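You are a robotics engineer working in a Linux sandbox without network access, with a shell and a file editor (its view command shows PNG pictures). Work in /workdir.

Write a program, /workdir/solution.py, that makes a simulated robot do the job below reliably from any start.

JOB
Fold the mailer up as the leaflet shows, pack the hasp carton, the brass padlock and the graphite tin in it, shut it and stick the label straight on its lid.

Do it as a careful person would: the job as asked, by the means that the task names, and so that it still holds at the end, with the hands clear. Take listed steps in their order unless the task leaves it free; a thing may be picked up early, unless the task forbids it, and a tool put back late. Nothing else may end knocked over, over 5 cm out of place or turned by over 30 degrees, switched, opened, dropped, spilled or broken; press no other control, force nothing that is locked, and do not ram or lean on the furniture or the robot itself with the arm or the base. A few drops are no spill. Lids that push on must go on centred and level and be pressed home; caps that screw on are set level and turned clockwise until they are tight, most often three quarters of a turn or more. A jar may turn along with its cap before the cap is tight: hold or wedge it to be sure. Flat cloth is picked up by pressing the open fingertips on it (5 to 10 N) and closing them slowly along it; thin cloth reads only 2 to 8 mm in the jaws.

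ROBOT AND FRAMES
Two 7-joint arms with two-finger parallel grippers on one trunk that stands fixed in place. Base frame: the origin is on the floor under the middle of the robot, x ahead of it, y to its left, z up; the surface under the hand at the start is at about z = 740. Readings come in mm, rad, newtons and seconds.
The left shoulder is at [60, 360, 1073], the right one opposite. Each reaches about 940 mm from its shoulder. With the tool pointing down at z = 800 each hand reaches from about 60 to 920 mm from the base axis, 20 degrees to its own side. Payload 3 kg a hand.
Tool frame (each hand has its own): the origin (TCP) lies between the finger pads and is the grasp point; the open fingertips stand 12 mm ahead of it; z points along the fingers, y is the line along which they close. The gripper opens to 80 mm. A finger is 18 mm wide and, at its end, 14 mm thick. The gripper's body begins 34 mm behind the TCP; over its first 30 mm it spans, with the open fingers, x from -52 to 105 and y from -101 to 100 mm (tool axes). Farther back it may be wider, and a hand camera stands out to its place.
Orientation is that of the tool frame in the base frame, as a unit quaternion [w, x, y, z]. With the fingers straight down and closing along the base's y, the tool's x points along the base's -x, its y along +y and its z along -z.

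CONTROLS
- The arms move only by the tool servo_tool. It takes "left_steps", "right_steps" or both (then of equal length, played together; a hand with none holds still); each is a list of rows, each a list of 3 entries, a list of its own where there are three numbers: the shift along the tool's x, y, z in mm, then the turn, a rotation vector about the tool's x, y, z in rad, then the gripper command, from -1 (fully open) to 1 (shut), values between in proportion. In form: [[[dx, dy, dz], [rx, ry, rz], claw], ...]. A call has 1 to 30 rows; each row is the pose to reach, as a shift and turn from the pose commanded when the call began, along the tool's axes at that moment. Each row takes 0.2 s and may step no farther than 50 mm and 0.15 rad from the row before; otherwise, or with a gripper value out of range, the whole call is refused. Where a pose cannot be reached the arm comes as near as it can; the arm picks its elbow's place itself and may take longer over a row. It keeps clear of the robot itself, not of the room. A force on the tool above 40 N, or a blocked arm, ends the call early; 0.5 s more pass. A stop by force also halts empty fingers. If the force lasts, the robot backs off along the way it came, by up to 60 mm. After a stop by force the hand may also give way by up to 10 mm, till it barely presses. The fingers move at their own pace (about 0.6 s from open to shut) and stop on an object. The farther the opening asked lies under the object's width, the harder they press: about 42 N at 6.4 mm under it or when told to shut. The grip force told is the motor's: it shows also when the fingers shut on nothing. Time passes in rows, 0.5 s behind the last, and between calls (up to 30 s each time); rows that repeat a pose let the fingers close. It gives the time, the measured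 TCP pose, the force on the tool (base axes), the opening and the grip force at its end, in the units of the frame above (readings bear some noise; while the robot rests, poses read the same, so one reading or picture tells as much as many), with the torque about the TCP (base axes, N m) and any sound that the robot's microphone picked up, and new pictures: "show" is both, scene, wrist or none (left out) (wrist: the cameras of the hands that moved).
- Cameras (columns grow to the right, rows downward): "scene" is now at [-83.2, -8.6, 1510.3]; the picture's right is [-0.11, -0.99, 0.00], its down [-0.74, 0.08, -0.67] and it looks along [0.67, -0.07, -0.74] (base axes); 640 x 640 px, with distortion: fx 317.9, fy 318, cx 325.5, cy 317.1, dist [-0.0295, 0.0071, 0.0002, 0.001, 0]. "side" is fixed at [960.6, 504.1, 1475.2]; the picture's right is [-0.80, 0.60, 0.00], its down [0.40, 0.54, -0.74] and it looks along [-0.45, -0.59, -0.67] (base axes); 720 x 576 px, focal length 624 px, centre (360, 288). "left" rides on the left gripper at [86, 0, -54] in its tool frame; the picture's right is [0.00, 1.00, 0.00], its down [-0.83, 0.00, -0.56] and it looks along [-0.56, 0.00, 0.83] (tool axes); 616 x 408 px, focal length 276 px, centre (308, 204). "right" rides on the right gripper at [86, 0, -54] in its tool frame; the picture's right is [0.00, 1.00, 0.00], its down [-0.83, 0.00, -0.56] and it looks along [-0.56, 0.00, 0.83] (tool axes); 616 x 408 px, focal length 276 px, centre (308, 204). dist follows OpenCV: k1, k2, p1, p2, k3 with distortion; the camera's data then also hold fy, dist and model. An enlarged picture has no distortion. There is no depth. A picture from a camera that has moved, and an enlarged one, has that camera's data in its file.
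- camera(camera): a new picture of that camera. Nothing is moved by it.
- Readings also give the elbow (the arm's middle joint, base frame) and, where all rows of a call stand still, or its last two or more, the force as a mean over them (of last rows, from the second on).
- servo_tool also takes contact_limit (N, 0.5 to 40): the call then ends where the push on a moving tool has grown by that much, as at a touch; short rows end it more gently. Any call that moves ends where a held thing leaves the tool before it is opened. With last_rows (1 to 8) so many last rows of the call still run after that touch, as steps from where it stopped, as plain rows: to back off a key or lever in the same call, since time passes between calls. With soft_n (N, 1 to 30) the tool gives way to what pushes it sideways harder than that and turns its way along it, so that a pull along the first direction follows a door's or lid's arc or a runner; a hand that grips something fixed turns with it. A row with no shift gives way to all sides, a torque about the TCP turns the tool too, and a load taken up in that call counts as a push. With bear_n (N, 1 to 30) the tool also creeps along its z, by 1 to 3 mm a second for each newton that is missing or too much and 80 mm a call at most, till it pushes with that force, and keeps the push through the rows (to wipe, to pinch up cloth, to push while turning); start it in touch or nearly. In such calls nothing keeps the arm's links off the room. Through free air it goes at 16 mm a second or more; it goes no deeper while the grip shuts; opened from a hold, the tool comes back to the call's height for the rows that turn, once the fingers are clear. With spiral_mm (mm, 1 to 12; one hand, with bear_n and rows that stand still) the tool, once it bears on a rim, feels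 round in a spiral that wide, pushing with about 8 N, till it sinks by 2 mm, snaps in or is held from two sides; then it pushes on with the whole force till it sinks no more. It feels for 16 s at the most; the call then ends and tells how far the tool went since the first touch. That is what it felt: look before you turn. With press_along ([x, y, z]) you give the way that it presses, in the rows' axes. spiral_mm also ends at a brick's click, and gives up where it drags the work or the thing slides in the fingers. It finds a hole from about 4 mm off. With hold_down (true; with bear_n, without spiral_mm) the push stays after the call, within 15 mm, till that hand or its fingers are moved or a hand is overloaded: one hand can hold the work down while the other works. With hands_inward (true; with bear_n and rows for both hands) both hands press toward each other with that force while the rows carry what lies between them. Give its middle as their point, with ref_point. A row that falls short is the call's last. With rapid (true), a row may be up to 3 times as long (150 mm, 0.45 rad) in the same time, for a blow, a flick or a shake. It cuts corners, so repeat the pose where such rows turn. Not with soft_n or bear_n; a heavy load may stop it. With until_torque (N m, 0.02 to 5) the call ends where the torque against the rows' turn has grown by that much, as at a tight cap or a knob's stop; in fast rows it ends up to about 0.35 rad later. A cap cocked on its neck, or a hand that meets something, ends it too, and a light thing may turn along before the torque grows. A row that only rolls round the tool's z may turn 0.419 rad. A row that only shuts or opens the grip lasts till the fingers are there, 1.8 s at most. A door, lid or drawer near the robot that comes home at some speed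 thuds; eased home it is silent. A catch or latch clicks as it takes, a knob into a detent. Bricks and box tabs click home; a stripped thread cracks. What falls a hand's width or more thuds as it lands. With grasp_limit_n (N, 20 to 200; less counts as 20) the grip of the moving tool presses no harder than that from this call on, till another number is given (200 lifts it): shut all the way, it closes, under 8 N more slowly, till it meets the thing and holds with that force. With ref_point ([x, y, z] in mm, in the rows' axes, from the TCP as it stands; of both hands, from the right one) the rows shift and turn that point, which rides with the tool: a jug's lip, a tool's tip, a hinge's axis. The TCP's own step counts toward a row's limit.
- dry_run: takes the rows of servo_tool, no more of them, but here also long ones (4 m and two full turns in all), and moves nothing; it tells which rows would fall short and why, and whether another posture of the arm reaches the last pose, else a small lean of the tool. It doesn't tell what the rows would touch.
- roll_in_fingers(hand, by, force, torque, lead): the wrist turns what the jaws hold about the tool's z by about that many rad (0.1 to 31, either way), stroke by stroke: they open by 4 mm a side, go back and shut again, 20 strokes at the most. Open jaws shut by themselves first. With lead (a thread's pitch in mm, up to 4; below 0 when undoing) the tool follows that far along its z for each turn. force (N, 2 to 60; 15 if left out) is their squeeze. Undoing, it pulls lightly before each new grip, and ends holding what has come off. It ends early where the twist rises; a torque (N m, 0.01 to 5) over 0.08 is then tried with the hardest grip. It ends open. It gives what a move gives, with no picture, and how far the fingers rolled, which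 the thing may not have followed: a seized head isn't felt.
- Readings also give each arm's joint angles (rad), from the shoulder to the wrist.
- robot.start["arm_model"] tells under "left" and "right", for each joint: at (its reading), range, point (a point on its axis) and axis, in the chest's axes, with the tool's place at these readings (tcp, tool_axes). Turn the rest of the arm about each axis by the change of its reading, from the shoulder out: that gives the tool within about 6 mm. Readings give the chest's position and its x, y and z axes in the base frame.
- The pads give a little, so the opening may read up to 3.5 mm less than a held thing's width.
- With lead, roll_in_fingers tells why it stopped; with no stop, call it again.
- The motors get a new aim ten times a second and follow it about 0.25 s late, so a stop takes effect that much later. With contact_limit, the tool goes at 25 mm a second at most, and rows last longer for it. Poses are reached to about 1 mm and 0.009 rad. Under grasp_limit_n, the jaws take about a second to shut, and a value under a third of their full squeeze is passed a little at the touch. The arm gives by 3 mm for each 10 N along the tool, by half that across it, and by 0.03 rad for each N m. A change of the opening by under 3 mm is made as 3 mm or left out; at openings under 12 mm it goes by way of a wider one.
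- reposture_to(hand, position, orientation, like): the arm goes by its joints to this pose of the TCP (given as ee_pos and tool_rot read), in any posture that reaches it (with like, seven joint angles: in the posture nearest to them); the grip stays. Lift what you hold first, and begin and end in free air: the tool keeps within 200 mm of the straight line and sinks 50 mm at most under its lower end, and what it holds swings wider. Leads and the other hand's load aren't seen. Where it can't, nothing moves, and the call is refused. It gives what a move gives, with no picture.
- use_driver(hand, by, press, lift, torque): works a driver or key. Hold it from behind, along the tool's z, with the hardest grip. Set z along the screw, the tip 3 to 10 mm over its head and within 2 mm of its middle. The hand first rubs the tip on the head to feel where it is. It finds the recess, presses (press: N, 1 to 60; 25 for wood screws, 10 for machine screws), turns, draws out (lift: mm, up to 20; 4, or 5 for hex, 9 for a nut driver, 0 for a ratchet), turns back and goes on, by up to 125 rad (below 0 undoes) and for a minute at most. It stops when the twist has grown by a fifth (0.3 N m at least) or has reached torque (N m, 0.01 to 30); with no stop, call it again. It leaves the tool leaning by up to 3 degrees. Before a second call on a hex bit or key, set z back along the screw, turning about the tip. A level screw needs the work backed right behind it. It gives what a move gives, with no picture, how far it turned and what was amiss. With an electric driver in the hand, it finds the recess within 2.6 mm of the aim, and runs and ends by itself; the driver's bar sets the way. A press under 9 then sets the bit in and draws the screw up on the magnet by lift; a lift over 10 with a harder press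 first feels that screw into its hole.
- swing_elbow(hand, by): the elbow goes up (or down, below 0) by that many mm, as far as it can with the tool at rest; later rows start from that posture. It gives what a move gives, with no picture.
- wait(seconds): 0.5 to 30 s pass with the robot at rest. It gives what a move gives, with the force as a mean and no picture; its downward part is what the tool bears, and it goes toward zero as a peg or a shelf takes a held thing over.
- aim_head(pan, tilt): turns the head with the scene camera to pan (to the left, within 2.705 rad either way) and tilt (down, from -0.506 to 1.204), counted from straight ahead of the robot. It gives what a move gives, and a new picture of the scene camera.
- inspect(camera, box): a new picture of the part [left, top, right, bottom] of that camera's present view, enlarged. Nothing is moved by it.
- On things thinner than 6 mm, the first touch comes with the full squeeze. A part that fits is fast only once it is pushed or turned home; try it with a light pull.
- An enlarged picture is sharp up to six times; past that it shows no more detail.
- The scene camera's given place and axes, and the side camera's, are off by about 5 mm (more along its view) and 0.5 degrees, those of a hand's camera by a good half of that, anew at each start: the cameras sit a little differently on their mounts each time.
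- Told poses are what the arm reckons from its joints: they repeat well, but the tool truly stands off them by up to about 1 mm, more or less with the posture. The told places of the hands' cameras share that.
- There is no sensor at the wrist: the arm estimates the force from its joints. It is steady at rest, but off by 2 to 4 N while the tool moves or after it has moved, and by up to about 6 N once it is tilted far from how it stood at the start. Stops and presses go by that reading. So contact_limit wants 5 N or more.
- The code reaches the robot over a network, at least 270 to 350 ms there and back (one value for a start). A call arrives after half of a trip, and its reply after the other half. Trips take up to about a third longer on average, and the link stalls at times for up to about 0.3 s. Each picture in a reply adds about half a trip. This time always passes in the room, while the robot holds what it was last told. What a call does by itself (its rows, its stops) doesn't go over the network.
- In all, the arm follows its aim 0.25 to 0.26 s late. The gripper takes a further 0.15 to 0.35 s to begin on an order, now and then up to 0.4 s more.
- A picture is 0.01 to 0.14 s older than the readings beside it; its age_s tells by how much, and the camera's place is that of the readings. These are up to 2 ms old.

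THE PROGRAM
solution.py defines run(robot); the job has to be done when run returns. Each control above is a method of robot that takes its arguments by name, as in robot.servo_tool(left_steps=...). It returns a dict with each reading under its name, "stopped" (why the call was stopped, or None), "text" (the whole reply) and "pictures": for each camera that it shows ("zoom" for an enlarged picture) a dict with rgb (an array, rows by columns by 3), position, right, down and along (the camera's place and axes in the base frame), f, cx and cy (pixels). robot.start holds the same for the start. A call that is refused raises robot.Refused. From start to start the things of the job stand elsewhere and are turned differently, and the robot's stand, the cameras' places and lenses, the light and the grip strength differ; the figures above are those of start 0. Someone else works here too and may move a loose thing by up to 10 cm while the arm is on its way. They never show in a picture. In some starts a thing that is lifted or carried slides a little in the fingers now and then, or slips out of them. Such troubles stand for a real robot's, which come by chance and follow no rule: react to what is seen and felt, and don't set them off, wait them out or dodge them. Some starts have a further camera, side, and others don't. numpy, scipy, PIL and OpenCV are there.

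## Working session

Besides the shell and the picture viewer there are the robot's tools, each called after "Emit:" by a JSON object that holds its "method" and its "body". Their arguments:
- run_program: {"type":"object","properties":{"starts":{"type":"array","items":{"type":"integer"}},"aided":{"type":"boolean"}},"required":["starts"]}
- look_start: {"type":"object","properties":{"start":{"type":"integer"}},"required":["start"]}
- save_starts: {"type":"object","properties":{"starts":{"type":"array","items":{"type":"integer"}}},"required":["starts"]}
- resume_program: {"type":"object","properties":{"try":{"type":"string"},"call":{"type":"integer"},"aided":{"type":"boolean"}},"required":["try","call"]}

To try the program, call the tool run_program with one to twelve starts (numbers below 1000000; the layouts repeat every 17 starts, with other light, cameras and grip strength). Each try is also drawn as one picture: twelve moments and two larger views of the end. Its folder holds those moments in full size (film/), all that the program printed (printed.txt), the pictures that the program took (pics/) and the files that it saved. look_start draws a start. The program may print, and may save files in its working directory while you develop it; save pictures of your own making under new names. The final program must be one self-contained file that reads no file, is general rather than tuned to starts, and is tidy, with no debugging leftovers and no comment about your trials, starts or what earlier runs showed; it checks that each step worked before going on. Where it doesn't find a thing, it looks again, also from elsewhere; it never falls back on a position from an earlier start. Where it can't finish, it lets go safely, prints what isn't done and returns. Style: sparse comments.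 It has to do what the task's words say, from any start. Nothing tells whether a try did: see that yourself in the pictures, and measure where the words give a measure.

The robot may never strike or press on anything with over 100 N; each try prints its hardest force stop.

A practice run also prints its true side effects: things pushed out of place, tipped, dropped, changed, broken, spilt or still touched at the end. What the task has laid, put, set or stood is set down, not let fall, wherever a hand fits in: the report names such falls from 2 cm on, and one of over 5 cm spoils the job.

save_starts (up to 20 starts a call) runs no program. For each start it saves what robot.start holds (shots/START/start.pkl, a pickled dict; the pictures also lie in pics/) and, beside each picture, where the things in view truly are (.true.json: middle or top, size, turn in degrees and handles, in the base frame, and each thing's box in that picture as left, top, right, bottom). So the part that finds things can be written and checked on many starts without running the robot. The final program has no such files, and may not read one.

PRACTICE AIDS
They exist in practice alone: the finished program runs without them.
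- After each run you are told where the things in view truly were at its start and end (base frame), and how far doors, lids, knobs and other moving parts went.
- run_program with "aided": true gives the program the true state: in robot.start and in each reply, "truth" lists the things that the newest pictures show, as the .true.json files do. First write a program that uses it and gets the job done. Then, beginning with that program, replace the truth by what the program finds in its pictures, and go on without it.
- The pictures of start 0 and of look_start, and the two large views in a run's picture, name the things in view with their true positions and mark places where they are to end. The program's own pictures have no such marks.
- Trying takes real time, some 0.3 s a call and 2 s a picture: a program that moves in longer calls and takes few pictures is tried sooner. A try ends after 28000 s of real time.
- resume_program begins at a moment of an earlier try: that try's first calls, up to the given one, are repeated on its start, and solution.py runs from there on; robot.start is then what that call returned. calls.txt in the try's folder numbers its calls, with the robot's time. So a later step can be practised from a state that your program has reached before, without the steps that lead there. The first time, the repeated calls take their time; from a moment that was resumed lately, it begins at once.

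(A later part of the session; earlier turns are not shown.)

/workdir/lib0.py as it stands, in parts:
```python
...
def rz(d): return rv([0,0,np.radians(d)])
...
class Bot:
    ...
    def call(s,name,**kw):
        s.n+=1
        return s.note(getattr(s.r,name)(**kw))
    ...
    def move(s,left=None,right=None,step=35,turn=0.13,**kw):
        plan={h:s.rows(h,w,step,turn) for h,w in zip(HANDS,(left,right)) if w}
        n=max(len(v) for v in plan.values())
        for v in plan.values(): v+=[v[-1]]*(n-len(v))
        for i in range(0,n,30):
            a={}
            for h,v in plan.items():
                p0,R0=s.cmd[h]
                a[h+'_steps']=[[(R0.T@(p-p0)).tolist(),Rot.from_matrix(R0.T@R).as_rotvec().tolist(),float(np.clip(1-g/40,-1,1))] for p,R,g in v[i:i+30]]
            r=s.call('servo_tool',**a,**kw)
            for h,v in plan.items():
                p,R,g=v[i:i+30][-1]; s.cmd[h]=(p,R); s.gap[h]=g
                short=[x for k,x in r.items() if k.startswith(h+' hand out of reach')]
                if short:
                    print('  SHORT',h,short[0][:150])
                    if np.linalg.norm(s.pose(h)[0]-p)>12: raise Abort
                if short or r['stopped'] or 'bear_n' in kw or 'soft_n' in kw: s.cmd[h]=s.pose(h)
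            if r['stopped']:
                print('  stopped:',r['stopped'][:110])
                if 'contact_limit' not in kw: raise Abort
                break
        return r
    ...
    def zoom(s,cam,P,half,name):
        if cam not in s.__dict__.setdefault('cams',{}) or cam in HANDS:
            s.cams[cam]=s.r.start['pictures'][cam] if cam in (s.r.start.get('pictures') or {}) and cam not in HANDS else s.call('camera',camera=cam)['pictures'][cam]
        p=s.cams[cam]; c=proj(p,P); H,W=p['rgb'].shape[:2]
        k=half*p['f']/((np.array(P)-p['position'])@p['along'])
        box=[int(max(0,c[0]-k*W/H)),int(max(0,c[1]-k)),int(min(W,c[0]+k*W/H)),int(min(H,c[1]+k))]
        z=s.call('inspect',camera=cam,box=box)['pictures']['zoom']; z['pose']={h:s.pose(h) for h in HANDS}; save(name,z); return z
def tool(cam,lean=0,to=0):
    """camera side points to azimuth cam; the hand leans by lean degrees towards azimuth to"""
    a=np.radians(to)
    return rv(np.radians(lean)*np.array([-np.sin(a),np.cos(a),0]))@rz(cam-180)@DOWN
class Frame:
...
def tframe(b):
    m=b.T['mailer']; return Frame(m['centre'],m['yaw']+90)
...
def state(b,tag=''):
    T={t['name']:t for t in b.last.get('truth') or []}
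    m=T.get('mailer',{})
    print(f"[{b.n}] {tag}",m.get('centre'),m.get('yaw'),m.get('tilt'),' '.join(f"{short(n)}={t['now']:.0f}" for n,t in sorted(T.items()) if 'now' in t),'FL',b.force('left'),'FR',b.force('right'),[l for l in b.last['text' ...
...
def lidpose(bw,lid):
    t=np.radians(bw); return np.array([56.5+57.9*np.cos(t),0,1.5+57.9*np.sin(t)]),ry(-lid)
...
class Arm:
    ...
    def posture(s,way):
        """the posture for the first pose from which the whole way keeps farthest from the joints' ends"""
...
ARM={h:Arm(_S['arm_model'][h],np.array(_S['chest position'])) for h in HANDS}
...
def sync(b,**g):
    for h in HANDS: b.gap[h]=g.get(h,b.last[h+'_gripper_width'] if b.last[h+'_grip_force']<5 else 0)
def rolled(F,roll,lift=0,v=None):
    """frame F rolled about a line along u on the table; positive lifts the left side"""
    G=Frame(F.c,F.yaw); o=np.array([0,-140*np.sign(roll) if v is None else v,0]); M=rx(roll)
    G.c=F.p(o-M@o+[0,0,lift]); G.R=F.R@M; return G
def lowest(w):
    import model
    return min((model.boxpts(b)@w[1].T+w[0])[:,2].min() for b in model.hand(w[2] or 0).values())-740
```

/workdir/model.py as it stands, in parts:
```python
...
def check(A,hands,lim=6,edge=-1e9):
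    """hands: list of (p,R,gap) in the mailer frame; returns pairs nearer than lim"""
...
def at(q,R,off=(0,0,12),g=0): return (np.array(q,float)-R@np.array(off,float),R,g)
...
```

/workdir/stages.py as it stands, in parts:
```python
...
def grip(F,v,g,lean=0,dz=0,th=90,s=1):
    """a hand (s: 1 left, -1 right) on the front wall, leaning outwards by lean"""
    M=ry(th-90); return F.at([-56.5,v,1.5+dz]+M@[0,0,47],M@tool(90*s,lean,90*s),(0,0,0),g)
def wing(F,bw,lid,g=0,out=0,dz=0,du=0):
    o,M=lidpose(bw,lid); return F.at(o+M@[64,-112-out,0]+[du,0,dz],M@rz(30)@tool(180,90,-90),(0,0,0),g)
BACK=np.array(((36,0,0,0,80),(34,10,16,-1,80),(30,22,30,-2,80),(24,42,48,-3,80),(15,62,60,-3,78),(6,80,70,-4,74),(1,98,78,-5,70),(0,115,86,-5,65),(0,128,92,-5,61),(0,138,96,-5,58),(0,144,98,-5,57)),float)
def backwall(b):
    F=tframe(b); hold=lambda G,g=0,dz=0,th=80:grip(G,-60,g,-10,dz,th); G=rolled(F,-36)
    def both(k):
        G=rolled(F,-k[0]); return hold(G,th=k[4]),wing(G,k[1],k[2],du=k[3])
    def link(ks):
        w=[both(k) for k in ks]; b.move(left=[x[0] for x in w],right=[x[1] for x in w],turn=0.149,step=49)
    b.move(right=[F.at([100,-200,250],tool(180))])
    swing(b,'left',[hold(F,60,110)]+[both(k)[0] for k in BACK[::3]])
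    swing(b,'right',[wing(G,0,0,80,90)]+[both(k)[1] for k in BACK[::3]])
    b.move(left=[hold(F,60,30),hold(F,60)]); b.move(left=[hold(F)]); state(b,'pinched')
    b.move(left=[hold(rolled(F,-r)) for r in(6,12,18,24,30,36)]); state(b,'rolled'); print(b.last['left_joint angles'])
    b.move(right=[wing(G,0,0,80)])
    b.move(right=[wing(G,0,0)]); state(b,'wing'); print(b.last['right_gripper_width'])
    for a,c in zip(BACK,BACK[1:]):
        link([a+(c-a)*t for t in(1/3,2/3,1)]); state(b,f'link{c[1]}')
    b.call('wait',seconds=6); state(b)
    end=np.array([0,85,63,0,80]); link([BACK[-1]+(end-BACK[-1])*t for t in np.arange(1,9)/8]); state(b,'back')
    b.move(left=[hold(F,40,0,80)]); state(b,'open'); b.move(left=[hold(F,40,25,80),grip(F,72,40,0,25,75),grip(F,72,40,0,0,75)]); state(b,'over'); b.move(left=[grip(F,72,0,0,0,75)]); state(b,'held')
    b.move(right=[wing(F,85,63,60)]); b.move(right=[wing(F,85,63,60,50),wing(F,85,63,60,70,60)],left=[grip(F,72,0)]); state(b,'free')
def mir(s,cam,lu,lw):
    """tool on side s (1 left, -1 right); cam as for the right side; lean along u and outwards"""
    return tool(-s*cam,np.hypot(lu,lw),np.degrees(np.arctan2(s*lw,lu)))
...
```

```bash
cd /workdir; ./lg | sed -E 's/ L(FE|BE|OW|IW|WT)=-?[0-9]+//g'; ./mont 3 480 'e?.png' 't??.png'
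```

```text
 swing left margin 0.68 like [1.5, 0.54, -0.57, 1.9, 0.05, 0.83, -0.6] got [1.499, 0.538, -0.569, 1.897, 0.051, 0.831, -0.602] off [-0.2 -0.2 -0.4] 4.5s 
 swing right margin 0.60 like [-0.32, 0.84, 0.44, 1.36, 0.52, 1.61, -0.33] got [-0.307, 0.838, 0.428, 1.354, 0.525, 1.613, -0.333] off [ 0.5 0.3 -0.3] 3.2s 
[5] pinched [500, -76, 742] -90 0 FW=80 RFE=-1 FL [ 0.6 0.9 -0.5] FR [ 0. -1.2 0.8] 
[6] rolled [500, -46, 825] -90 34 FW=80 RFE=-1 FL [ 2.2 -1.3 0.5] FR [ 1.4 -0.9 1.6] 
[0.75, 0.269, 0.187, 2.361, 0.859, 0.089, -1.424]
[8] wing [500, -46, 825] -90 34 FW=80 L=-1 RFE=-1 RLW=2 FL [ 1.1 -0.3 1.9] FR [ 1.4 -1.6 0.4] 
2.6
[9] link10 [499, -47, 822] -90 32 BW=5 FW=83 L=8 RFE=-1 RLW=2 FL [-2. -0.3 0.8] FR [ 1.8 -0.6 0.7] 
[10] link22 [497, -52, 816] -89 28 BW=11 FW=86 L=13 RFE=-1 RLW=2 FL [-3.5 -0.4 -1.2] FR [ 5.4 -0.7 2.1] 
[11] link42 [493, -59, 805] -89 23 BW=19 FW=92 L=20 RFE=-1 RLW=2 FL [-7.4 0.1 -3.4] FR [7.9 0.3 3. ] 
[12] link62 [495, -68, 781] -89 14 BW=52 FW=84 L=5 RFE=-1 RLW=3 FL [-6. 1.5 -2. ] FR [ 6.9 -1.1 2.4] 
[13] link80 [496, -73, 759] -89 5 BW=74 FW=79 L=-5 RFE=-1 RLW=3 FL [-6.2 2.4 -2. ] FR [ 7.4 -0.5 2.1] 
[14] link98 [496, -74, 746] -89 2 BW=92 FW=74 L=-14 RFE=-1 RLW=4 FL [-5.1 2.6 -1.9] FR [ 8.1 -1.8 1.3] 
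[15] link115 [495, -75, 744] -88 1 BW=110 FW=68 L=-22 RFE=-1 RLW=4 ROW=1 FL [-5.7 4.3 2.4] FR [ 7.9 -1.7 1.8] 
[16] link128 [496, -75, 743] -88 1 BW=123 FW=64 L=-29 RFE=-1 RLW=3 ROW=1 FL [-6.4 2.8 1.3] FR [ 9. -3. 2.1] 
[17] link138 [495, -75, 743] -88 1 BW=133 FW=60 L=-34 RBE=-1 RFE=-1 RLW=3 FL [-6.3 2.8 1.2] FR [ 8.1 -2.6 1.2] 
[18] link144 [495, -75, 742] -88 0 BW=137 FW=59 L=-36 RBE=-2 RFE=-1 RLW=3 FL [-8.9 2.8 3.8] FR [ 8.8 -1.5 3.8] 
[19] [496, -75, 742] -89 0 BW=138 FW=59 L=-37 RBE=-5 RFE=-1 RLW=3 FL [-8.7 2.8 4.6] FR [ 8. -3. 2.5] 
[20] back [500, -74, 744] -89 1 BW=86 FW=81 L=-24 RBE=-1 RFE=-1 RLW=2 ROW=1 FL [-0.8 1.6 4.8] FR [-0.4 -3.7 0. ] 
[21] open [498, -72, 743] -91 1 BW=81 FW=80 L=-19 RBE=-1 RFE=-1 RLW=-1 ROW=1 FL [0.7 0.1 1.3] FR [ 0. 0.3 -0.7] 
[22] over [498, -72, 743] -91 1 FW=80 L=-19 RBE=-1 RLW=-1 FL [-0.7 0.6 -0.3] FR [ 0.6 0.6 -1.2] 
[23] held [498, -72, 743] -91 1 FW=77 L=-19 RBE=-1 RLW=-1 FL [-1.2 -0.6 0.2] FR [1.7 1. 0.5] 
[25] free [499, -71, 742] -90 0 BW=75 FW=90 RBE=-1 RLW=-1 FL [-0.9 -1.3 -0.9] FR [ 0.9 -0.9 0.9] 
MARK back 25
[-56.2 66.6 48.9]
[27] rolled [500, -55, 804] -90 25 BW=73 FW=89 L=-19 RFE=-1 FL [ 1.6 -2. 4.3] FR [ 1.1 -1. 0.1] 
 swing right margin 0.42 like [-0.07, 0.1, 0.26, 2.19, 0.44, 0.8, -0.77] got [-0.101, 0.105, 0.29, 2.194, 0.436, 0.798, -0.766] off [-0.1 -0.3 0.6] 3.6s 
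[29] behind [500, -55, 804] -90 25 FW=89 RBE=-1 RLW=-1 FL [ 1.2 -0.3 5.9] FR [0. 0.3 0.6] 
[30] back ear [498, -55, 806] -91 25 FW=91 RBE=42 RFE=-1 RLW=-1 FL [1.6 0.3 3.4] FR [ 0.2 -1.2 -0.9] 
[31] back ear [499, -55, 804] -90 25 BW=85 FW=90 RBE=104 RFE=-1 RLW=-1 FL [ 2.1 -0.6 5.2] FR [-0.5 -1.1 0. ] 
[32] back ear [500, -55, 804] -90 25 BW=80 FW=89 RBE=148 RFE=-1 RLW=-1 FL [ 2.6 -0.6 4.5] FR [-1. -0.9 0.6] 
[33] [500, -55, 804] -90 25 BW=80 FW=89 RBE=148 RFE=-1 RLW=-1 FL [ 2.3 -0.4 4.8] FR [-0.8 -0.8 0.2] 
[34] rel [499, -55, 804] -90 25 FW=89 RBE=86 RFE=-1 RLW=-1 FL [1.8 0.5 4.7] FR [-0.4 0.6 -0.7] 
[35] before [499, -55, 804] -90 25 FW=89 RFE=-1 FL [1.3 0.2 5.3] FR [0. 0.3 0. ] 
[36] front ear [501, -54, 804] -90 25 FW=89 RBE=86 RFE=39 FL [ 3.1 -0.3 4.5] FR [-0.7 -0.5 -0.3] 
[37] front ear [500, -54, 804] -90 25 FW=89 RBE=86 RFE=106 FL [ 2.4 -1. 4.1] FR [-1.3 -1.6 0.7] 
[38] front ear [499, -55, 804] -90 25 FW=89 RBE=86 RFE=148 FL [ 0.9 -0.9 4.3] FR [-0.4 -1.2 -0.5] 
[39] [499, -55, 804] -90 25 FW=89 RBE=86 RFE=148 FL [ 0.6 -1. 4.6] FR [-0.3 -0.9 -0.6] 
[40] rel [499, -55, 804] -90 25 FW=89 RBE=86 RFE=86 FL [ 1.4 -1.9 4. ] FR [-1. 0.2 -1. ] 
MARK ears 42
[43] under [499, -55, 804] -90 25 BW=76 FW=89 FL [3. 1.5 5.4] FR [ 0. -0.6 0. ] 
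[113, 121, 127]
[44] e10 [499, -56, 800] -90 23 BW=76 FW=90 RIW=4 ROW=8 RWT=5 FL [2.2 1. 3.2] FR [-1. -2. -0.6] 
[132, 136, 139]
[45] e30 [500, -59, 792] -90 20 FW=89 RBE=86 RFE=86 RIW=8 ROW=24 RWT=9 FL [-0.2 2. 3.8] FR [ 0.8 -1.8 0.5] 
[142, 144, 144]
[46] e50 [499, -62, 785] -90 17 FW=90 RBE=86 RFE=86 RIW=7 ROW=46 RWT=8 FL [ 0.4 2.3 -0.4] FR [-1.1 -0.1 2.1] 
[138, 131, 124]
[47] e65 [499, -65, 775] -90 13 FW=90 RBE=86 RFE=87 RIW=6 RLW=-1 ROW=62 RWT=6 FL [ 0.8 2.3 -0.1] FR [-0.1 -0.6 1. ] 
[112, 100, 88]
[48] e80 [500, -68, 760] -90 7 FW=89 RBE=86 RFE=88 RIW=4 RLW=-1 ROW=80 RWT=4 FL [ 2.3 2.8 -1.2] FR [-1. -1.2 0.4] 
[72, 54, 37]
[49] e97 [501, -69, 742] -89 0 FW=89 RBE=92 RFE=90 RIW=10 RLW=-1 ROW=90 RWT=23 FL [ 1.7 2.5 -0.2] FR [-2.8 -3.8 10.5] 
[51] tent(102, 49, 35, 35) [501, -68, 742] -89 0 FW=89 RBE=97 RFE=103 RIW=8 RLW=-1 ROW=91 RWT=55 FL [0.4 5. 0.6] FR [ 0.5 -6. 2.9] 
[52] tent(96, 47, 50, 35) [500, -70, 742] -89 0 FW=90 RBE=98 RFE=96 RIW=10 RLW=-1 ROW=91 RWT=59 FL [0.5 2.9 0. ] FR [-0.2 -3. 2. ] 
[53] tent(95.5, 42, 50, 20) [500, -71, 742] -89 0 BW=76 FW=90 RBE=100 RFE=90 RIW=28 RLW=-1 ROW=90 RWT=67 FL [ 1.4 0.4 -1.8] FR [-1. -0.7 3.1] 
[55] tent(95.5, 32, 45, 8) [499, -71, 742] -90 0 BW=76 FW=90 RBE=95 RFE=90 RIW=69 ROW=90 RWT=55 FL [-0.3 0.9 -0.8] FR [ 0.1 -0.9 2.6] 
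 stopped: stopped in row 3 (right hand): the held thing left the tool; the commanded pose is now the measured one
[56] ABORT [499, -71, 742] -90 0 BW=76 FW=90 RBE=89 RFE=89 RIW=104 ROW=89 RWT=44 FL [-0.5 -1.3 0.3] FR [-0.4 1.4 -0.5] 
total calls: 72 156.8 s servo_tool
```

```bash
cd /workdir; cat > tmp/t1.py <<'E'
import sys; sys.path.insert(0,'/workdir')
from stages import *
import model
np.set_printoptions(precision=2)
def wing(F,bw,lid,a,s=64):
    o,M=lidpose(bw,lid); return F.at(o+M@[s,-112,0],M@rz(a)@tool(180,90,-90),(0,0,0),0)
F=Frame([0,0],0); loc=lambda w:(w[0]-[0,0,740],w[1],w[2] or 3)
for a,s in((30,64),(30,76),(38,74)):
  for bw,el,fw in((160,92,55),(160,100,50),(165,100,45)):
    hs=[loc(grip(F,-60,0,-10,0,fw)),loc(wing(F,bw,el,a,s))]
    print(a,s,bw,el,fw,int(lowest(wing(F,bw,el,a,s))),model.check(dict(FW=fw,BW=bw,L=el-bw),hs,lim=14).replace('h1.tip','').split(' ')[4:])
for c in([500,-77],[400,-200],[480,30],[363,-176]):
    F=Frame(c,0)
    print(c,ARM['left'].posture([grip(F,-60,0,-10,0,fw) for fw in(80,65,50)]),ARM['right'].posture([wing(rolled(F,-r),bw,l,32,74) for r,bw,l in((36,0,0),(20,50,50),(0,100,78),(0,160,95))]))
E
python3 tmp/t1.py
```

```text
30 64 160 92 55 13 ['h0.strut--FW:4', 'h1.strut--RLW:4', 'h1.strut+-RLW:4', 'h0.strut+-FW:4', 'h1.body-RLW:6', 'h1.strut2--RLW:6', 'h1.strut2+-RLW:6', 'h0.strut2--FW:6', 'h0.strut2+-FW:6', 'h0.body-table:7', 'HH', 'dark-body:9', 'h1.cam-RIW:10', 'h1.cam-table:13', '+-L:14', '--L:14']
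30 64 160 100 50 11 ['h0.tip+-FW:0', 'h0.strut--FW:4', 'h1.strut--RLW:4', 'h1.strut+-RLW:4', 'h0.strut+-FW:4', 'h1.body-RLW:6', 'h1.strut2--RLW:6', 'h1.strut2+-RLW:6', 'h0.strut2--FW:6', 'h0.strut2+-FW:6', 'HH', 'dark-body:7', 'h1.cam-RIW:9', 'h0.body-L:11', 'h0.body-TF:11', 'h1.cam-table:12', 'h0.body-RLW:13', '+-L:14', '--L:14']
30 64 165 100 45 6 ['h0.tip+-FW:0', 'h1.cam-RIW:4', 'h0.strut--FW:4', 'h1.strut--RLW:4', 'h1.strut+-RLW:4', 'h0.strut+-FW:4', 'h1.body-RLW:6', 'h1.strut2--RLW:6', 'h1.strut2+-RLW:6', 'h0.strut2--FW:6', 'h0.strut2+-FW:6', 'h1.cam-table:7', 'HH', 'dark-body:8', 'h0.body2-table:10', '--L:14', '+-L:14']
30 76 160 92 55 25 ['h0.strut--FW:4', 'h1.strut--RLW:4', 'h1.strut+-RLW:4', 'h0.strut+-FW:4', 'h1.strut2--RLW:6', 'h1.strut2+-RLW:6', 'h0.strut2--FW:6', 'h0.strut2+-FW:6', 'h0.body-table:7', 'h1.body-RLW:12', '+-L:14', '--L:14', 'HH', 'dark-body:15']
30 76 160 100 50 23 ['h0.tip+-FW:0', 'h0.strut--FW:4', 'h1.strut--RLW:4', 'h1.strut+-RLW:4', 'h0.strut+-FW:4', 'h1.strut2--RLW:6', 'h1.strut2+-RLW:6', 'h0.strut2--FW:6', 'h0.strut2+-FW:6', 'HH', 'dark-body:9', 'h0.body-L:11', 'h0.body-TF:11', 'h1.body-RLW:12', 'h0.body-RLW:13', '+-L:14', '--L:14']
30 76 165 100 45 18 ['+-RLW:0', 'h0.strut--FW:4', 'h1.strut--RLW:4', 'h0.strut+-FW:4', 'h1.strut+-RLW:4', 'h1.strut2--RLW:6', 'h1.strut2+-RLW:6', 'h0.strut2--FW:6', 'h0.strut2+-FW:6', 'h0.body2-table:10', 'HH', 'dark-body:11', 'h1.body-RLW:12', '--L:14', '+-L:14']
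38 74 160 92 55 37 ['h0.strut--FW:4', 'h1.strut--RLW:4', 'h1.strut+-RLW:4', 'h0.strut+-FW:4', 'h1.strut2--RLW:6', 'h1.strut2+-RLW:6', 'h0.strut2--FW:6', 'h0.strut2+-FW:6', 'h0.body-table:7', 'h1.body-RLW:11', 'HH', 'dark-body:12', '--L:14', '+-L:14']
38 74 160 100 50 35 ['h0.tip+-FW:0', 'h0.strut--FW:4', 'h1.strut--RLW:4', 'h1.strut+-RLW:4', 'h0.strut+-FW:4', 'HH', 'dark-body:5', 'h1.strut2--RLW:6', 'h1.strut2+-RLW:6', 'h0.strut2--FW:6', 'h0.strut2+-FW:6', 'h1.body-RLW:11', 'h0.body-L:11', 'h0.body-TF:11', 'h0.body-RLW:13', '+-L:14', '--L:14']
38 74 165 100 45 30 ['h0.tip+-FW:0', 'h0.strut--FW:4', 'h1.strut--RLW:4', 'h0.strut+-FW:4', 'h1.strut+-RLW:4', 'h1.strut2--RLW:6', 'h1.strut2+-RLW:6', 'h0.strut2--FW:6', 'h0.strut2+-FW:6', 'HH', 'dark-body:9', 'h0.body2-table:10', 'h1.body-RLW:11', '--L:14', '+-L:14']
[500, -77] (np.float64(0.9748586349191312), array([ 1.19,  0.69, -0.23,  1.87, -0.15,  0.65, -0.43])) (np.float64(0.5816714041916521), array([-0.22,  1.02,  0.5 ,  1.22,  0.47,  1.54, -0.26]))
[400, -200] (np.float64(0.8470989890243092), array([ 1.36,  0.84, -0.19,  1.56, -0.11,  0.86, -0.26])) (np.float64(0.3276957712234126), array([-0.4 ,  0.67,  0.38,  1.76,  0.53,  1.51, -0.54]))
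[480, 30] (np.float64(0.7202654533993872), array([ 1.15,  0.5 , -0.28,  2.25, -0.26,  0.45, -0.41])) (np.float64(0.6172532359580786), array([-0.1 ,  1.02,  0.55,  1.26,  0.51,  1.4 , -0.18]))
[363, -176] (np.float64(0.9236315836612703), array([ 1.41,  0.75, -0.2 ,  1.73, -0.12,  0.79, -0.21])) (np.float64(0.21321414605010486), array([-0.35,  0.57,  0.35,  1.92,  0.59,  1.45, -0.59]))
```

```bash
cd /workdir
python3 - <<'E'
s=open('/workdir/stages.py').read()
s=s.replace("(0,138,96,-5,58),(0,144,98,-5,57))","(0,140,94,-5,58),(0,150,95,-5,57),(0,158,95,-4,56),(0,164,95,-3,55))")
s=s.replace("o+M@[64,-112-out,0]","o+M@[76,-112-out,0]").replace("grip(G,-60,g,-10,dz,th)","grip(G,-50,g,-6,dz,th)")
s=s.replace("for t in np.arange(1,9)/8]","for t in np.arange(1,11)/10]").replace("end=np.array([0,85,63,0,80])","end=np.array([0,90,56,0,80])").replace("wing(F,85,63","wing(F,90,56")
open('/workdir/stages.py','w').write(s)
s=open('/workdir/lib0.py').read()
s=s.replace("if 'contact_limit' not in kw: raise Abort","if 'contact_limit' not in kw and 'held thing' not in r['stopped']: raise Abort")
open('/workdir/lib0.py','w').write(s)
E
```

```text
(no output)
```

Emit:
{"method": "resume_program", "body": {"try": "025_start16", "call": 16, "aided": true}}

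```text
start 16: the program ran to its end; ended at 80 s after 20 calls; force stops 1, the hardest at 42 N; side effects: lo box front is still touched; lo box right dust is still touched; picture: runs/033_start16/film.png
truly, at the start (base frame, mm): mailer middle [541.0, -78.0, 741.0], turned -81.0 degrees; hasp carton middle [680.0, 253.0, 757.0], turned -69.0 degrees; mailer inside top [545.0, -78.0, 743.0], turned -81.0 degrees; brass padlock middle [613.0, 232.0, 757.0], turned 12.0 degrees; graphite tin middle [749.0, 275.0, 757.0], turned -72.0 degrees; label middle [675.0, -374.0, 816.0], turned -122.0 degrees; mailer right back ear middle [641.0, -179.0, 741.0], turned to 0.0 degrees (shut 90.0, open 0.0); mailer right lid wing middle [725.0, -155.0, 741.0], turned to 0.0 degrees (shut 90.0, open 0.0); mailer right wall top middle [564.0, -231.0, 741.0], turned to 0.0 degrees (shut 90.0, open 0.0); mailer right outer wall middle [559.0, -199.0, 741.0], turned to -0.0 degrees (shut 90.0, open 0.0); mailer right inner wall middle [569.0, -263.0, 741.0], turned to 0.0 degrees (shut 90.0, open 0.0); mailer back wall middle [625.0, -65.0, 741.0], turned to -0.0 degrees (shut 90.0, open 0.0); label feeder middle [725.0, -405.0, 777.0], turned -122.0 degrees; order board middle [680.0, 253.0, 744.0], turned -72.0 degrees; mailer lid middle [708.0, -53.0, 741.0], turned to -0.0 degrees (shut 90.0, open 0.0); mailer right front ear middle [475.0, -204.0, 741.0], turned to -0.0 degrees (shut 90.0, open 0.0)
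truly, at the end (base frame, mm): mailer middle [497.0, -73.0, 745.0], turned -87.0 degrees; hasp carton middle [680.0, 253.0, 757.0], turned -69.0 degrees; mailer inside top [501.0, -73.0, 746.0], turned -87.0 degrees; brass padlock middle [613.0, 232.0, 757.0], turned 12.0 degrees; graphite tin middle [749.0, 275.0, 757.0], turned -72.0 degrees; label middle [675.0, -374.0, 816.0], turned -122.0 degrees; mailer right lid wing middle [499.0, -179.0, 827.0], turned to 3.9 degrees (shut 90.0, open 0.0); mailer front wall middle [424.0, -77.0, 769.0], turned to 56.2 degrees (shut 90.0, open 0.0); mailer right front ear middle [430.0, -192.0, 763.0], turned to -1.1 degrees (shut 90.0, open 0.0); mailer right back ear middle [541.0, -184.0, 766.0], turned to -28.3 degrees (shut 90.0, open 0.0); mailer right outer wall middle [502.0, -196.0, 741.0], turned to 1.9 degrees (shut 90.0, open 0.0); mailer lid middle [496.0, -76.0, 830.0], turned to -48.5 degrees (shut 90.0, open 0.0); mailer right wall top middle [504.0, -228.0, 742.0], turned to 0.1 degrees (shut 90.0, open 0.0); mailer right inner wall middle [505.0, -260.0, 742.0], turned to 0.0 degrees (shut 90.0, open 0.0); mailer back wall middle [529.0, -72.0, 760.0], turned to 147.7 degrees (shut 90.0, open 0.0); mailer tuck flap middle [483.0, -80.0, 909.0], turned to -0.0 degrees (shut 90.0, open 0.0)
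truly, parts that move: mailer right back ear turns from 90 (shut) to 0 (open) degrees: 0 at the start, -28.7 to 0 on the way, -28.3 at the end; mailer right lid wing turns from 90 (shut) to 0 (open) degrees: 0 at the start, 0 to 5.3 on the way, 3.9 at the end; mailer right wall top turns from 90 (shut) to 0 (open) degrees: 0 at the start, 0 to 0.1 on the way, 0.1 at the end; mailer right outer wall turns from 90 (shut) to 0 (open) degrees: -0 at the start, -0 to 1.9 on the way, 1.9 at the end; mailer right inner wall turns from 90 (shut) to 0 (open) degrees: 0 at the start, 0 to 0 on the way, 0 at the end; mailer back wall turns from 90 (shut) to 0 (open) degrees: -0 at the start, -0.2 to 147.7 on the way, 147.7 at the end; mailer lid turns from 90 (shut) to 0 (open) degrees: -0 at the start, -48.6 to 17.5 on the way, -48.5 at the end; mailer right front ear turns from 90 (shut) to 0 (open) degrees: -0 at the start, -1.1 to -0 on the way, -1.1 at the end
```

```bash
cd /workdir; ./lg | sed -E 's/ L(FE|OW|IW|WT)=-?[0-9]+//g' | awk 'NR>11' | grep -v -E "ear \[|^\[[0-9]+, "; ./mont 3 480 'e?.png' 't??.png'
```

```text
[13] link80 [496, -71, 759] -88 4 BW=74 FW=78 L=-4 RFE=-1 RLW=5 FL [-5.6 2.8 -3.1] FR [ 7.4 -2. 2.3] 
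[14] link98 [495, -72, 746] -87 2 BW=92 FW=73 L=-13 RFE=-1 RLW=5 ROW=1 FL [-5.8 4.8 -1.8] FR [ 6.5 -4.4 1.5] 
[15] link115 [495, -73, 744] -87 2 BW=111 FW=67 L=-21 RFE=-1 RLW=5 ROW=2 FL [-6.4 6.4 2.8] FR [ 7.8 -4. 1.5] 
[16] link128 [496, -73, 744] -87 1 BW=124 FW=62 L=-28 RBE=-1 RFE=-1 RLW=5 ROW=1 FL [-7.8 7.3 3.7] FR [ 8.2 -4.8 1.1] 
[17] link140 [496, -73, 743] -87 1 BW=136 FW=60 L=-38 RBE=-2 RFE=-1 RLW=5 ROW=1 FL [-8.5 4.7 3.7] FR [ 6.9 -5.5 4.7] 
[18] link150 [496, -73, 743] -87 1 BW=141 FW=58 L=-42 RBE=-7 RFE=-1 RLW=5 ROW=1 FL [-7.3 5.2 3.1] FR [ 6.8 -5.6 16.9] 
[19] link158 [496, -73, 744] -87 1 BW=146 FW=58 L=-46 RBE=-18 RFE=-1 RLW=5 ROW=2 FL [-7.1 4.5 3. ] FR [ 3.8 -9. 28.8] 
 stopped: stopped in row 3 (right hand): the force on the tool passed its limit at 42 N (the readings are from after the
[20] ABORT [497, -73, 744] -87 2 BW=148 FW=56 L=-49 RBE=-29 RFE=-1 RLW=4 ROW=2 FL [-1.9 1.2 -2.8] FR [ 4. -1.9 7.5] 
total calls: 36 80.1 s servo_toolTraceback (most recent call last):
  File "/workdir/./mont", line 17, in <module>
    cv2.imwrite('tmp/a.png',np.vstack(rows))
                            ~~~~~~~~~^^^^^^
    return _nx.concatenate(arrs, 0, dtype=dtype, casting=casting)
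           ~~~~~~~~~~~~~~~^^^^^^^^^^^^^^^^^^^^^^^^^^^^^^^^^^^^^^^
ValueError: need at least one array to concatenate
```

```bash
cd /workdir
cat > solution.py <<'E'
import sys; sys.path.insert(0,'/workdir')
from stages import *
@dev
def run(b):
    sync(b); F=tframe(b); s=-1; h='right'; b.gap[h]=30; state(b); print(b.last[h+'_gripper_width'])
    def tent(w,z,g,lean,u=0): return F.at([u,w*s,z],mir(s,180,0,lean),(0,s*g/2,12),g)
    for g in(28,22,16,10):
        w=b.last[h+'_gripper_width']; p,R,_=tent(95.5,24,max(g,w-5),0)
        b.move(right=[(p,R,g)]*3); state(b,f'g{g}'); print(b.last[h+'_gripper_width'],b.last[h+'_grip_force'])
    b.move(right=[(p,R,0)]*3); state(b,'shut'); print(b.last[h+'_gripper_width'],b.last[h+'_grip_force'])
    b.zoom('scene',F.p([0,60*s,30]),100,'t1R')
    b.call('wait',seconds=5); state(b); print(b.last[h+'_gripper_width'])
    for i in range(3):
        p,R,_=tent(95.5,24,b.last[h+'_gripper_width'],0)
        b.move(right=[(p+F.R@d,R,0) for d in np.array([(0,0,-3),(0,3,-3),(0,-3,-3),(0,3,-3),(0,-3,-3),(0,0,0)])]); state(b,'wiggle'); print(b.last[h+'_gripper_width'])
    b.zoom('left',F.p([0,90*s,30]),70,'t2R')
    b.move(right=[(p,R,50)]*3); b.move(right=[(p+[0,0,90],R,50)]); state(b,'off'); b.zoom('scene',F.p([0,60*s,30]),100,'t3R')
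E
```

```text
(no output)
```

Emit:
{"method": "resume_program", "body": {"try": "032_start16", "call": 72, "aided": true}}

```text
start 16: the program ran to its end; ended at 178 s after 16 calls; force stops 0; side effects: lo box front is still touched; picture: runs/034_start16/film.png
truly, at the start (base frame, mm): mailer middle [541.0, -78.0, 741.0], turned -81.0 degrees; hasp carton middle [680.0, 253.0, 757.0], turned -69.0 degrees; mailer inside top [545.0, -78.0, 743.0], turned -81.0 degrees; brass padlock middle [613.0, 232.0, 757.0], turned 12.0 degrees; graphite tin middle [749.0, 275.0, 757.0], turned -72.0 degrees; label middle [675.0, -374.0, 816.0], turned -122.0 degrees; mailer right back ear middle [641.0, -179.0, 741.0], turned to 0.0 degrees (shut 90.0, open 0.0); mailer right lid wing middle [725.0, -155.0, 741.0], turned to 0.0 degrees (shut 90.0, open 0.0); mailer right wall top middle [564.0, -231.0, 741.0], turned to 0.0 degrees (shut 90.0, open 0.0); mailer right outer wall middle [559.0, -199.0, 741.0], turned to -0.0 degrees (shut 90.0, open 0.0); mailer right inner wall middle [569.0, -263.0, 741.0], turned to 0.0 degrees (shut 90.0, open 0.0); mailer back wall middle [625.0, -65.0, 741.0], turned to -0.0 degrees (shut 90.0, open 0.0); label feeder middle [725.0, -405.0, 777.0], turned -122.0 degrees; order board middle [680.0, 253.0, 744.0], turned -72.0 degrees; mailer lid middle [708.0, -53.0, 741.0], turned to -0.0 degrees (shut 90.0, open 0.0); mailer right front ear middle [475.0, -204.0, 741.0], turned to -0.0 degrees (shut 90.0, open 0.0)
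truly, at the end (base frame, mm): mailer middle [500.0, -74.0, 742.0], turned -90.0 degrees; hasp carton middle [680.0, 253.0, 757.0], turned -69.0 degrees; mailer inside top [504.0, -74.0, 743.0], turned -90.0 degrees; brass padlock middle [613.0, 232.0, 757.0], turned 12.0 degrees; label middle [675.0, -374.0, 816.0], turned -122.0 degrees; mailer left front ear middle [442.0, 40.0, 769.0], turned to -0.8 degrees (shut 90.0, open 0.0); mailer front wall middle [443.0, -74.0, 770.0], turned to 90.0 degrees (shut 90.0, open 0.0); mailer left outer wall middle [499.0, 48.0, 742.0], turned to 0.7 degrees (shut 90.0, open 0.0); mailer left wall top middle [499.0, 81.0, 743.0], turned to 7.0 degrees (shut 90.0, open 0.0); mailer right front ear middle [443.0, -189.0, 769.0], turned to -1.0 degrees (shut 90.0, open 0.0); mailer right lid wing middle [610.0, -177.0, 840.0], turned to -0.4 degrees (shut 90.0, open 0.0); mailer right back ear middle [566.0, -189.0, 768.0], turned to -1.0 degrees (shut 90.0, open 0.0); mailer right outer wall middle [500.0, -197.0, 742.0], turned to 0.7 degrees (shut 90.0, open 0.0); mailer left back ear middle [565.0, 41.0, 768.0], turned to -0.4 degrees (shut 90.0, open 0.0); mailer left inner wall middle [499.0, 112.0, 748.0], turned to 1.3 degrees (shut 90.0, open 0.0); mailer right wall top middle [501.0, -229.0, 742.0], turned to 1.1 degrees (shut 90.0, open 0.0)
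truly, parts that move: mailer right back ear turns from 90 (shut) to 0 (open) degrees: 0 at the start, -5 to 0 on the way, -1 at the end; mailer right lid wing turns from 90 (shut) to 0 (open) degrees: 0 at the start, -1.1 to 3.5 on the way, -0.4 at the end; mailer right wall top turns from 90 (shut) to 0 (open) degrees: 0 at the start, -0.1 to 1.1 on the way, 1.1 at the end; mailer right outer wall turns from 90 (shut) to 0 (open) degrees: -0 at the start, -0.1 to 2.3 on the way, 0.7 at the end; mailer right inner wall turns from 90 (shut) to 0 (open) degrees: 0 at the start, -0.1 to 0.4 on the way, 0.4 at the end; mailer back wall turns from 90 (shut) to 0 (open) degrees: -0 at the start, -0.3 to 138 on the way, 70.9 at the end; mailer lid turns from 90 (shut) to 0 (open) degrees: -0 at the start, -37.1 to 19.9 on the way, -18.8 at the end; mailer right front ear turns from 90 (shut) to 0 (open) degrees: -0 at the start, -1.1 to -0 on the way, -1 at the end
```

```bash
cd /workdir; ./lg | sed -E 's/ L(FE|BE|OW|IW|WT)=-?[0-9]+//g'; ./mont 3 480 't??.png'
```

```text
[0] [500, -74, 742] -90 0 BW=71 FW=90 RBE=-1 RFE=-1 ROW=1 RWT=1 FL [-0.7 0.7 3.9] FR [-0.3 1.1 0.2] 
30
[1] g28 [500, -74, 742] -90 0 BW=71 FW=90 RBE=-1 RFE=-1 ROW=1 RWT=1 FL [-0.6 0.7 3.9] FR [-0.8 0.9 -0.8] 
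27.1 0
[2] g22 [500, -74, 742] -90 0 BW=71 FW=90 RBE=-1 RFE=-1 ROW=1 RWT=1 FL [-0.7 0.8 4.1] FR [-0.3 -1. -1.5] 
22.1 0.1
[3] g16 [500, -74, 742] -90 0 BW=71 FW=90 RBE=-1 RFE=-1 ROW=1 RWT=1 FL [-0.9 1.2 4.1] FR [-0.7 -0.9 -0.5] 
15.8 0.1
[4] g10 [500, -74, 742] -90 0 BW=71 FW=90 RBE=-1 RFE=-1 ROW=1 RWT=1 FL [-0.9 1.1 4.1] FR [-2. 0.5 -0.7] 
9.9 0.1
[5] shut [500, -74, 742] -90 0 BW=71 FW=90 RBE=-1 RFE=-1 ROW=1 RWT=1 FL [-0.9 1.1 4.1] FR [-1.9 0.5 -0.6] 
0 32.6
[8] [500, -74, 742] -90 0 BW=71 FW=90 RBE=-1 RFE=-1 ROW=1 RWT=1 FL [-0.8 1.1 4. ] FR [-1.8 0.4 -0.8] 
0
[9] wiggle [500, -74, 742] -90 0 BW=71 FW=90 RBE=-1 RFE=-1 ROW=1 RWT=1 FL [-1.5 1. 4.3] FR [-0.5 0.8 0.2] 
0
[10] wiggle [500, -74, 742] -90 0 BW=71 FW=90 RBE=-1 RFE=-1 ROW=1 RWT=1 FL [-1.1 1. 4.5] FR [-0.6 -1.2 0.1] 
0
[11] wiggle [500, -74, 742] -90 0 BW=71 FW=90 RBE=-1 RFE=-1 ROW=1 RWT=1 FL [-0.4 0.6 4.6] FR [-0.1 -0.1 -0.7] 
0
[15] off [500, -74, 742] -90 0 FW=90 RBE=-1 RFE=-1 ROW=1 RWT=1 FL [-0.1 1.1 3.9] FR [-0.5 -0.4 -1.2] 
total calls: 88 177.7 s inspect
```

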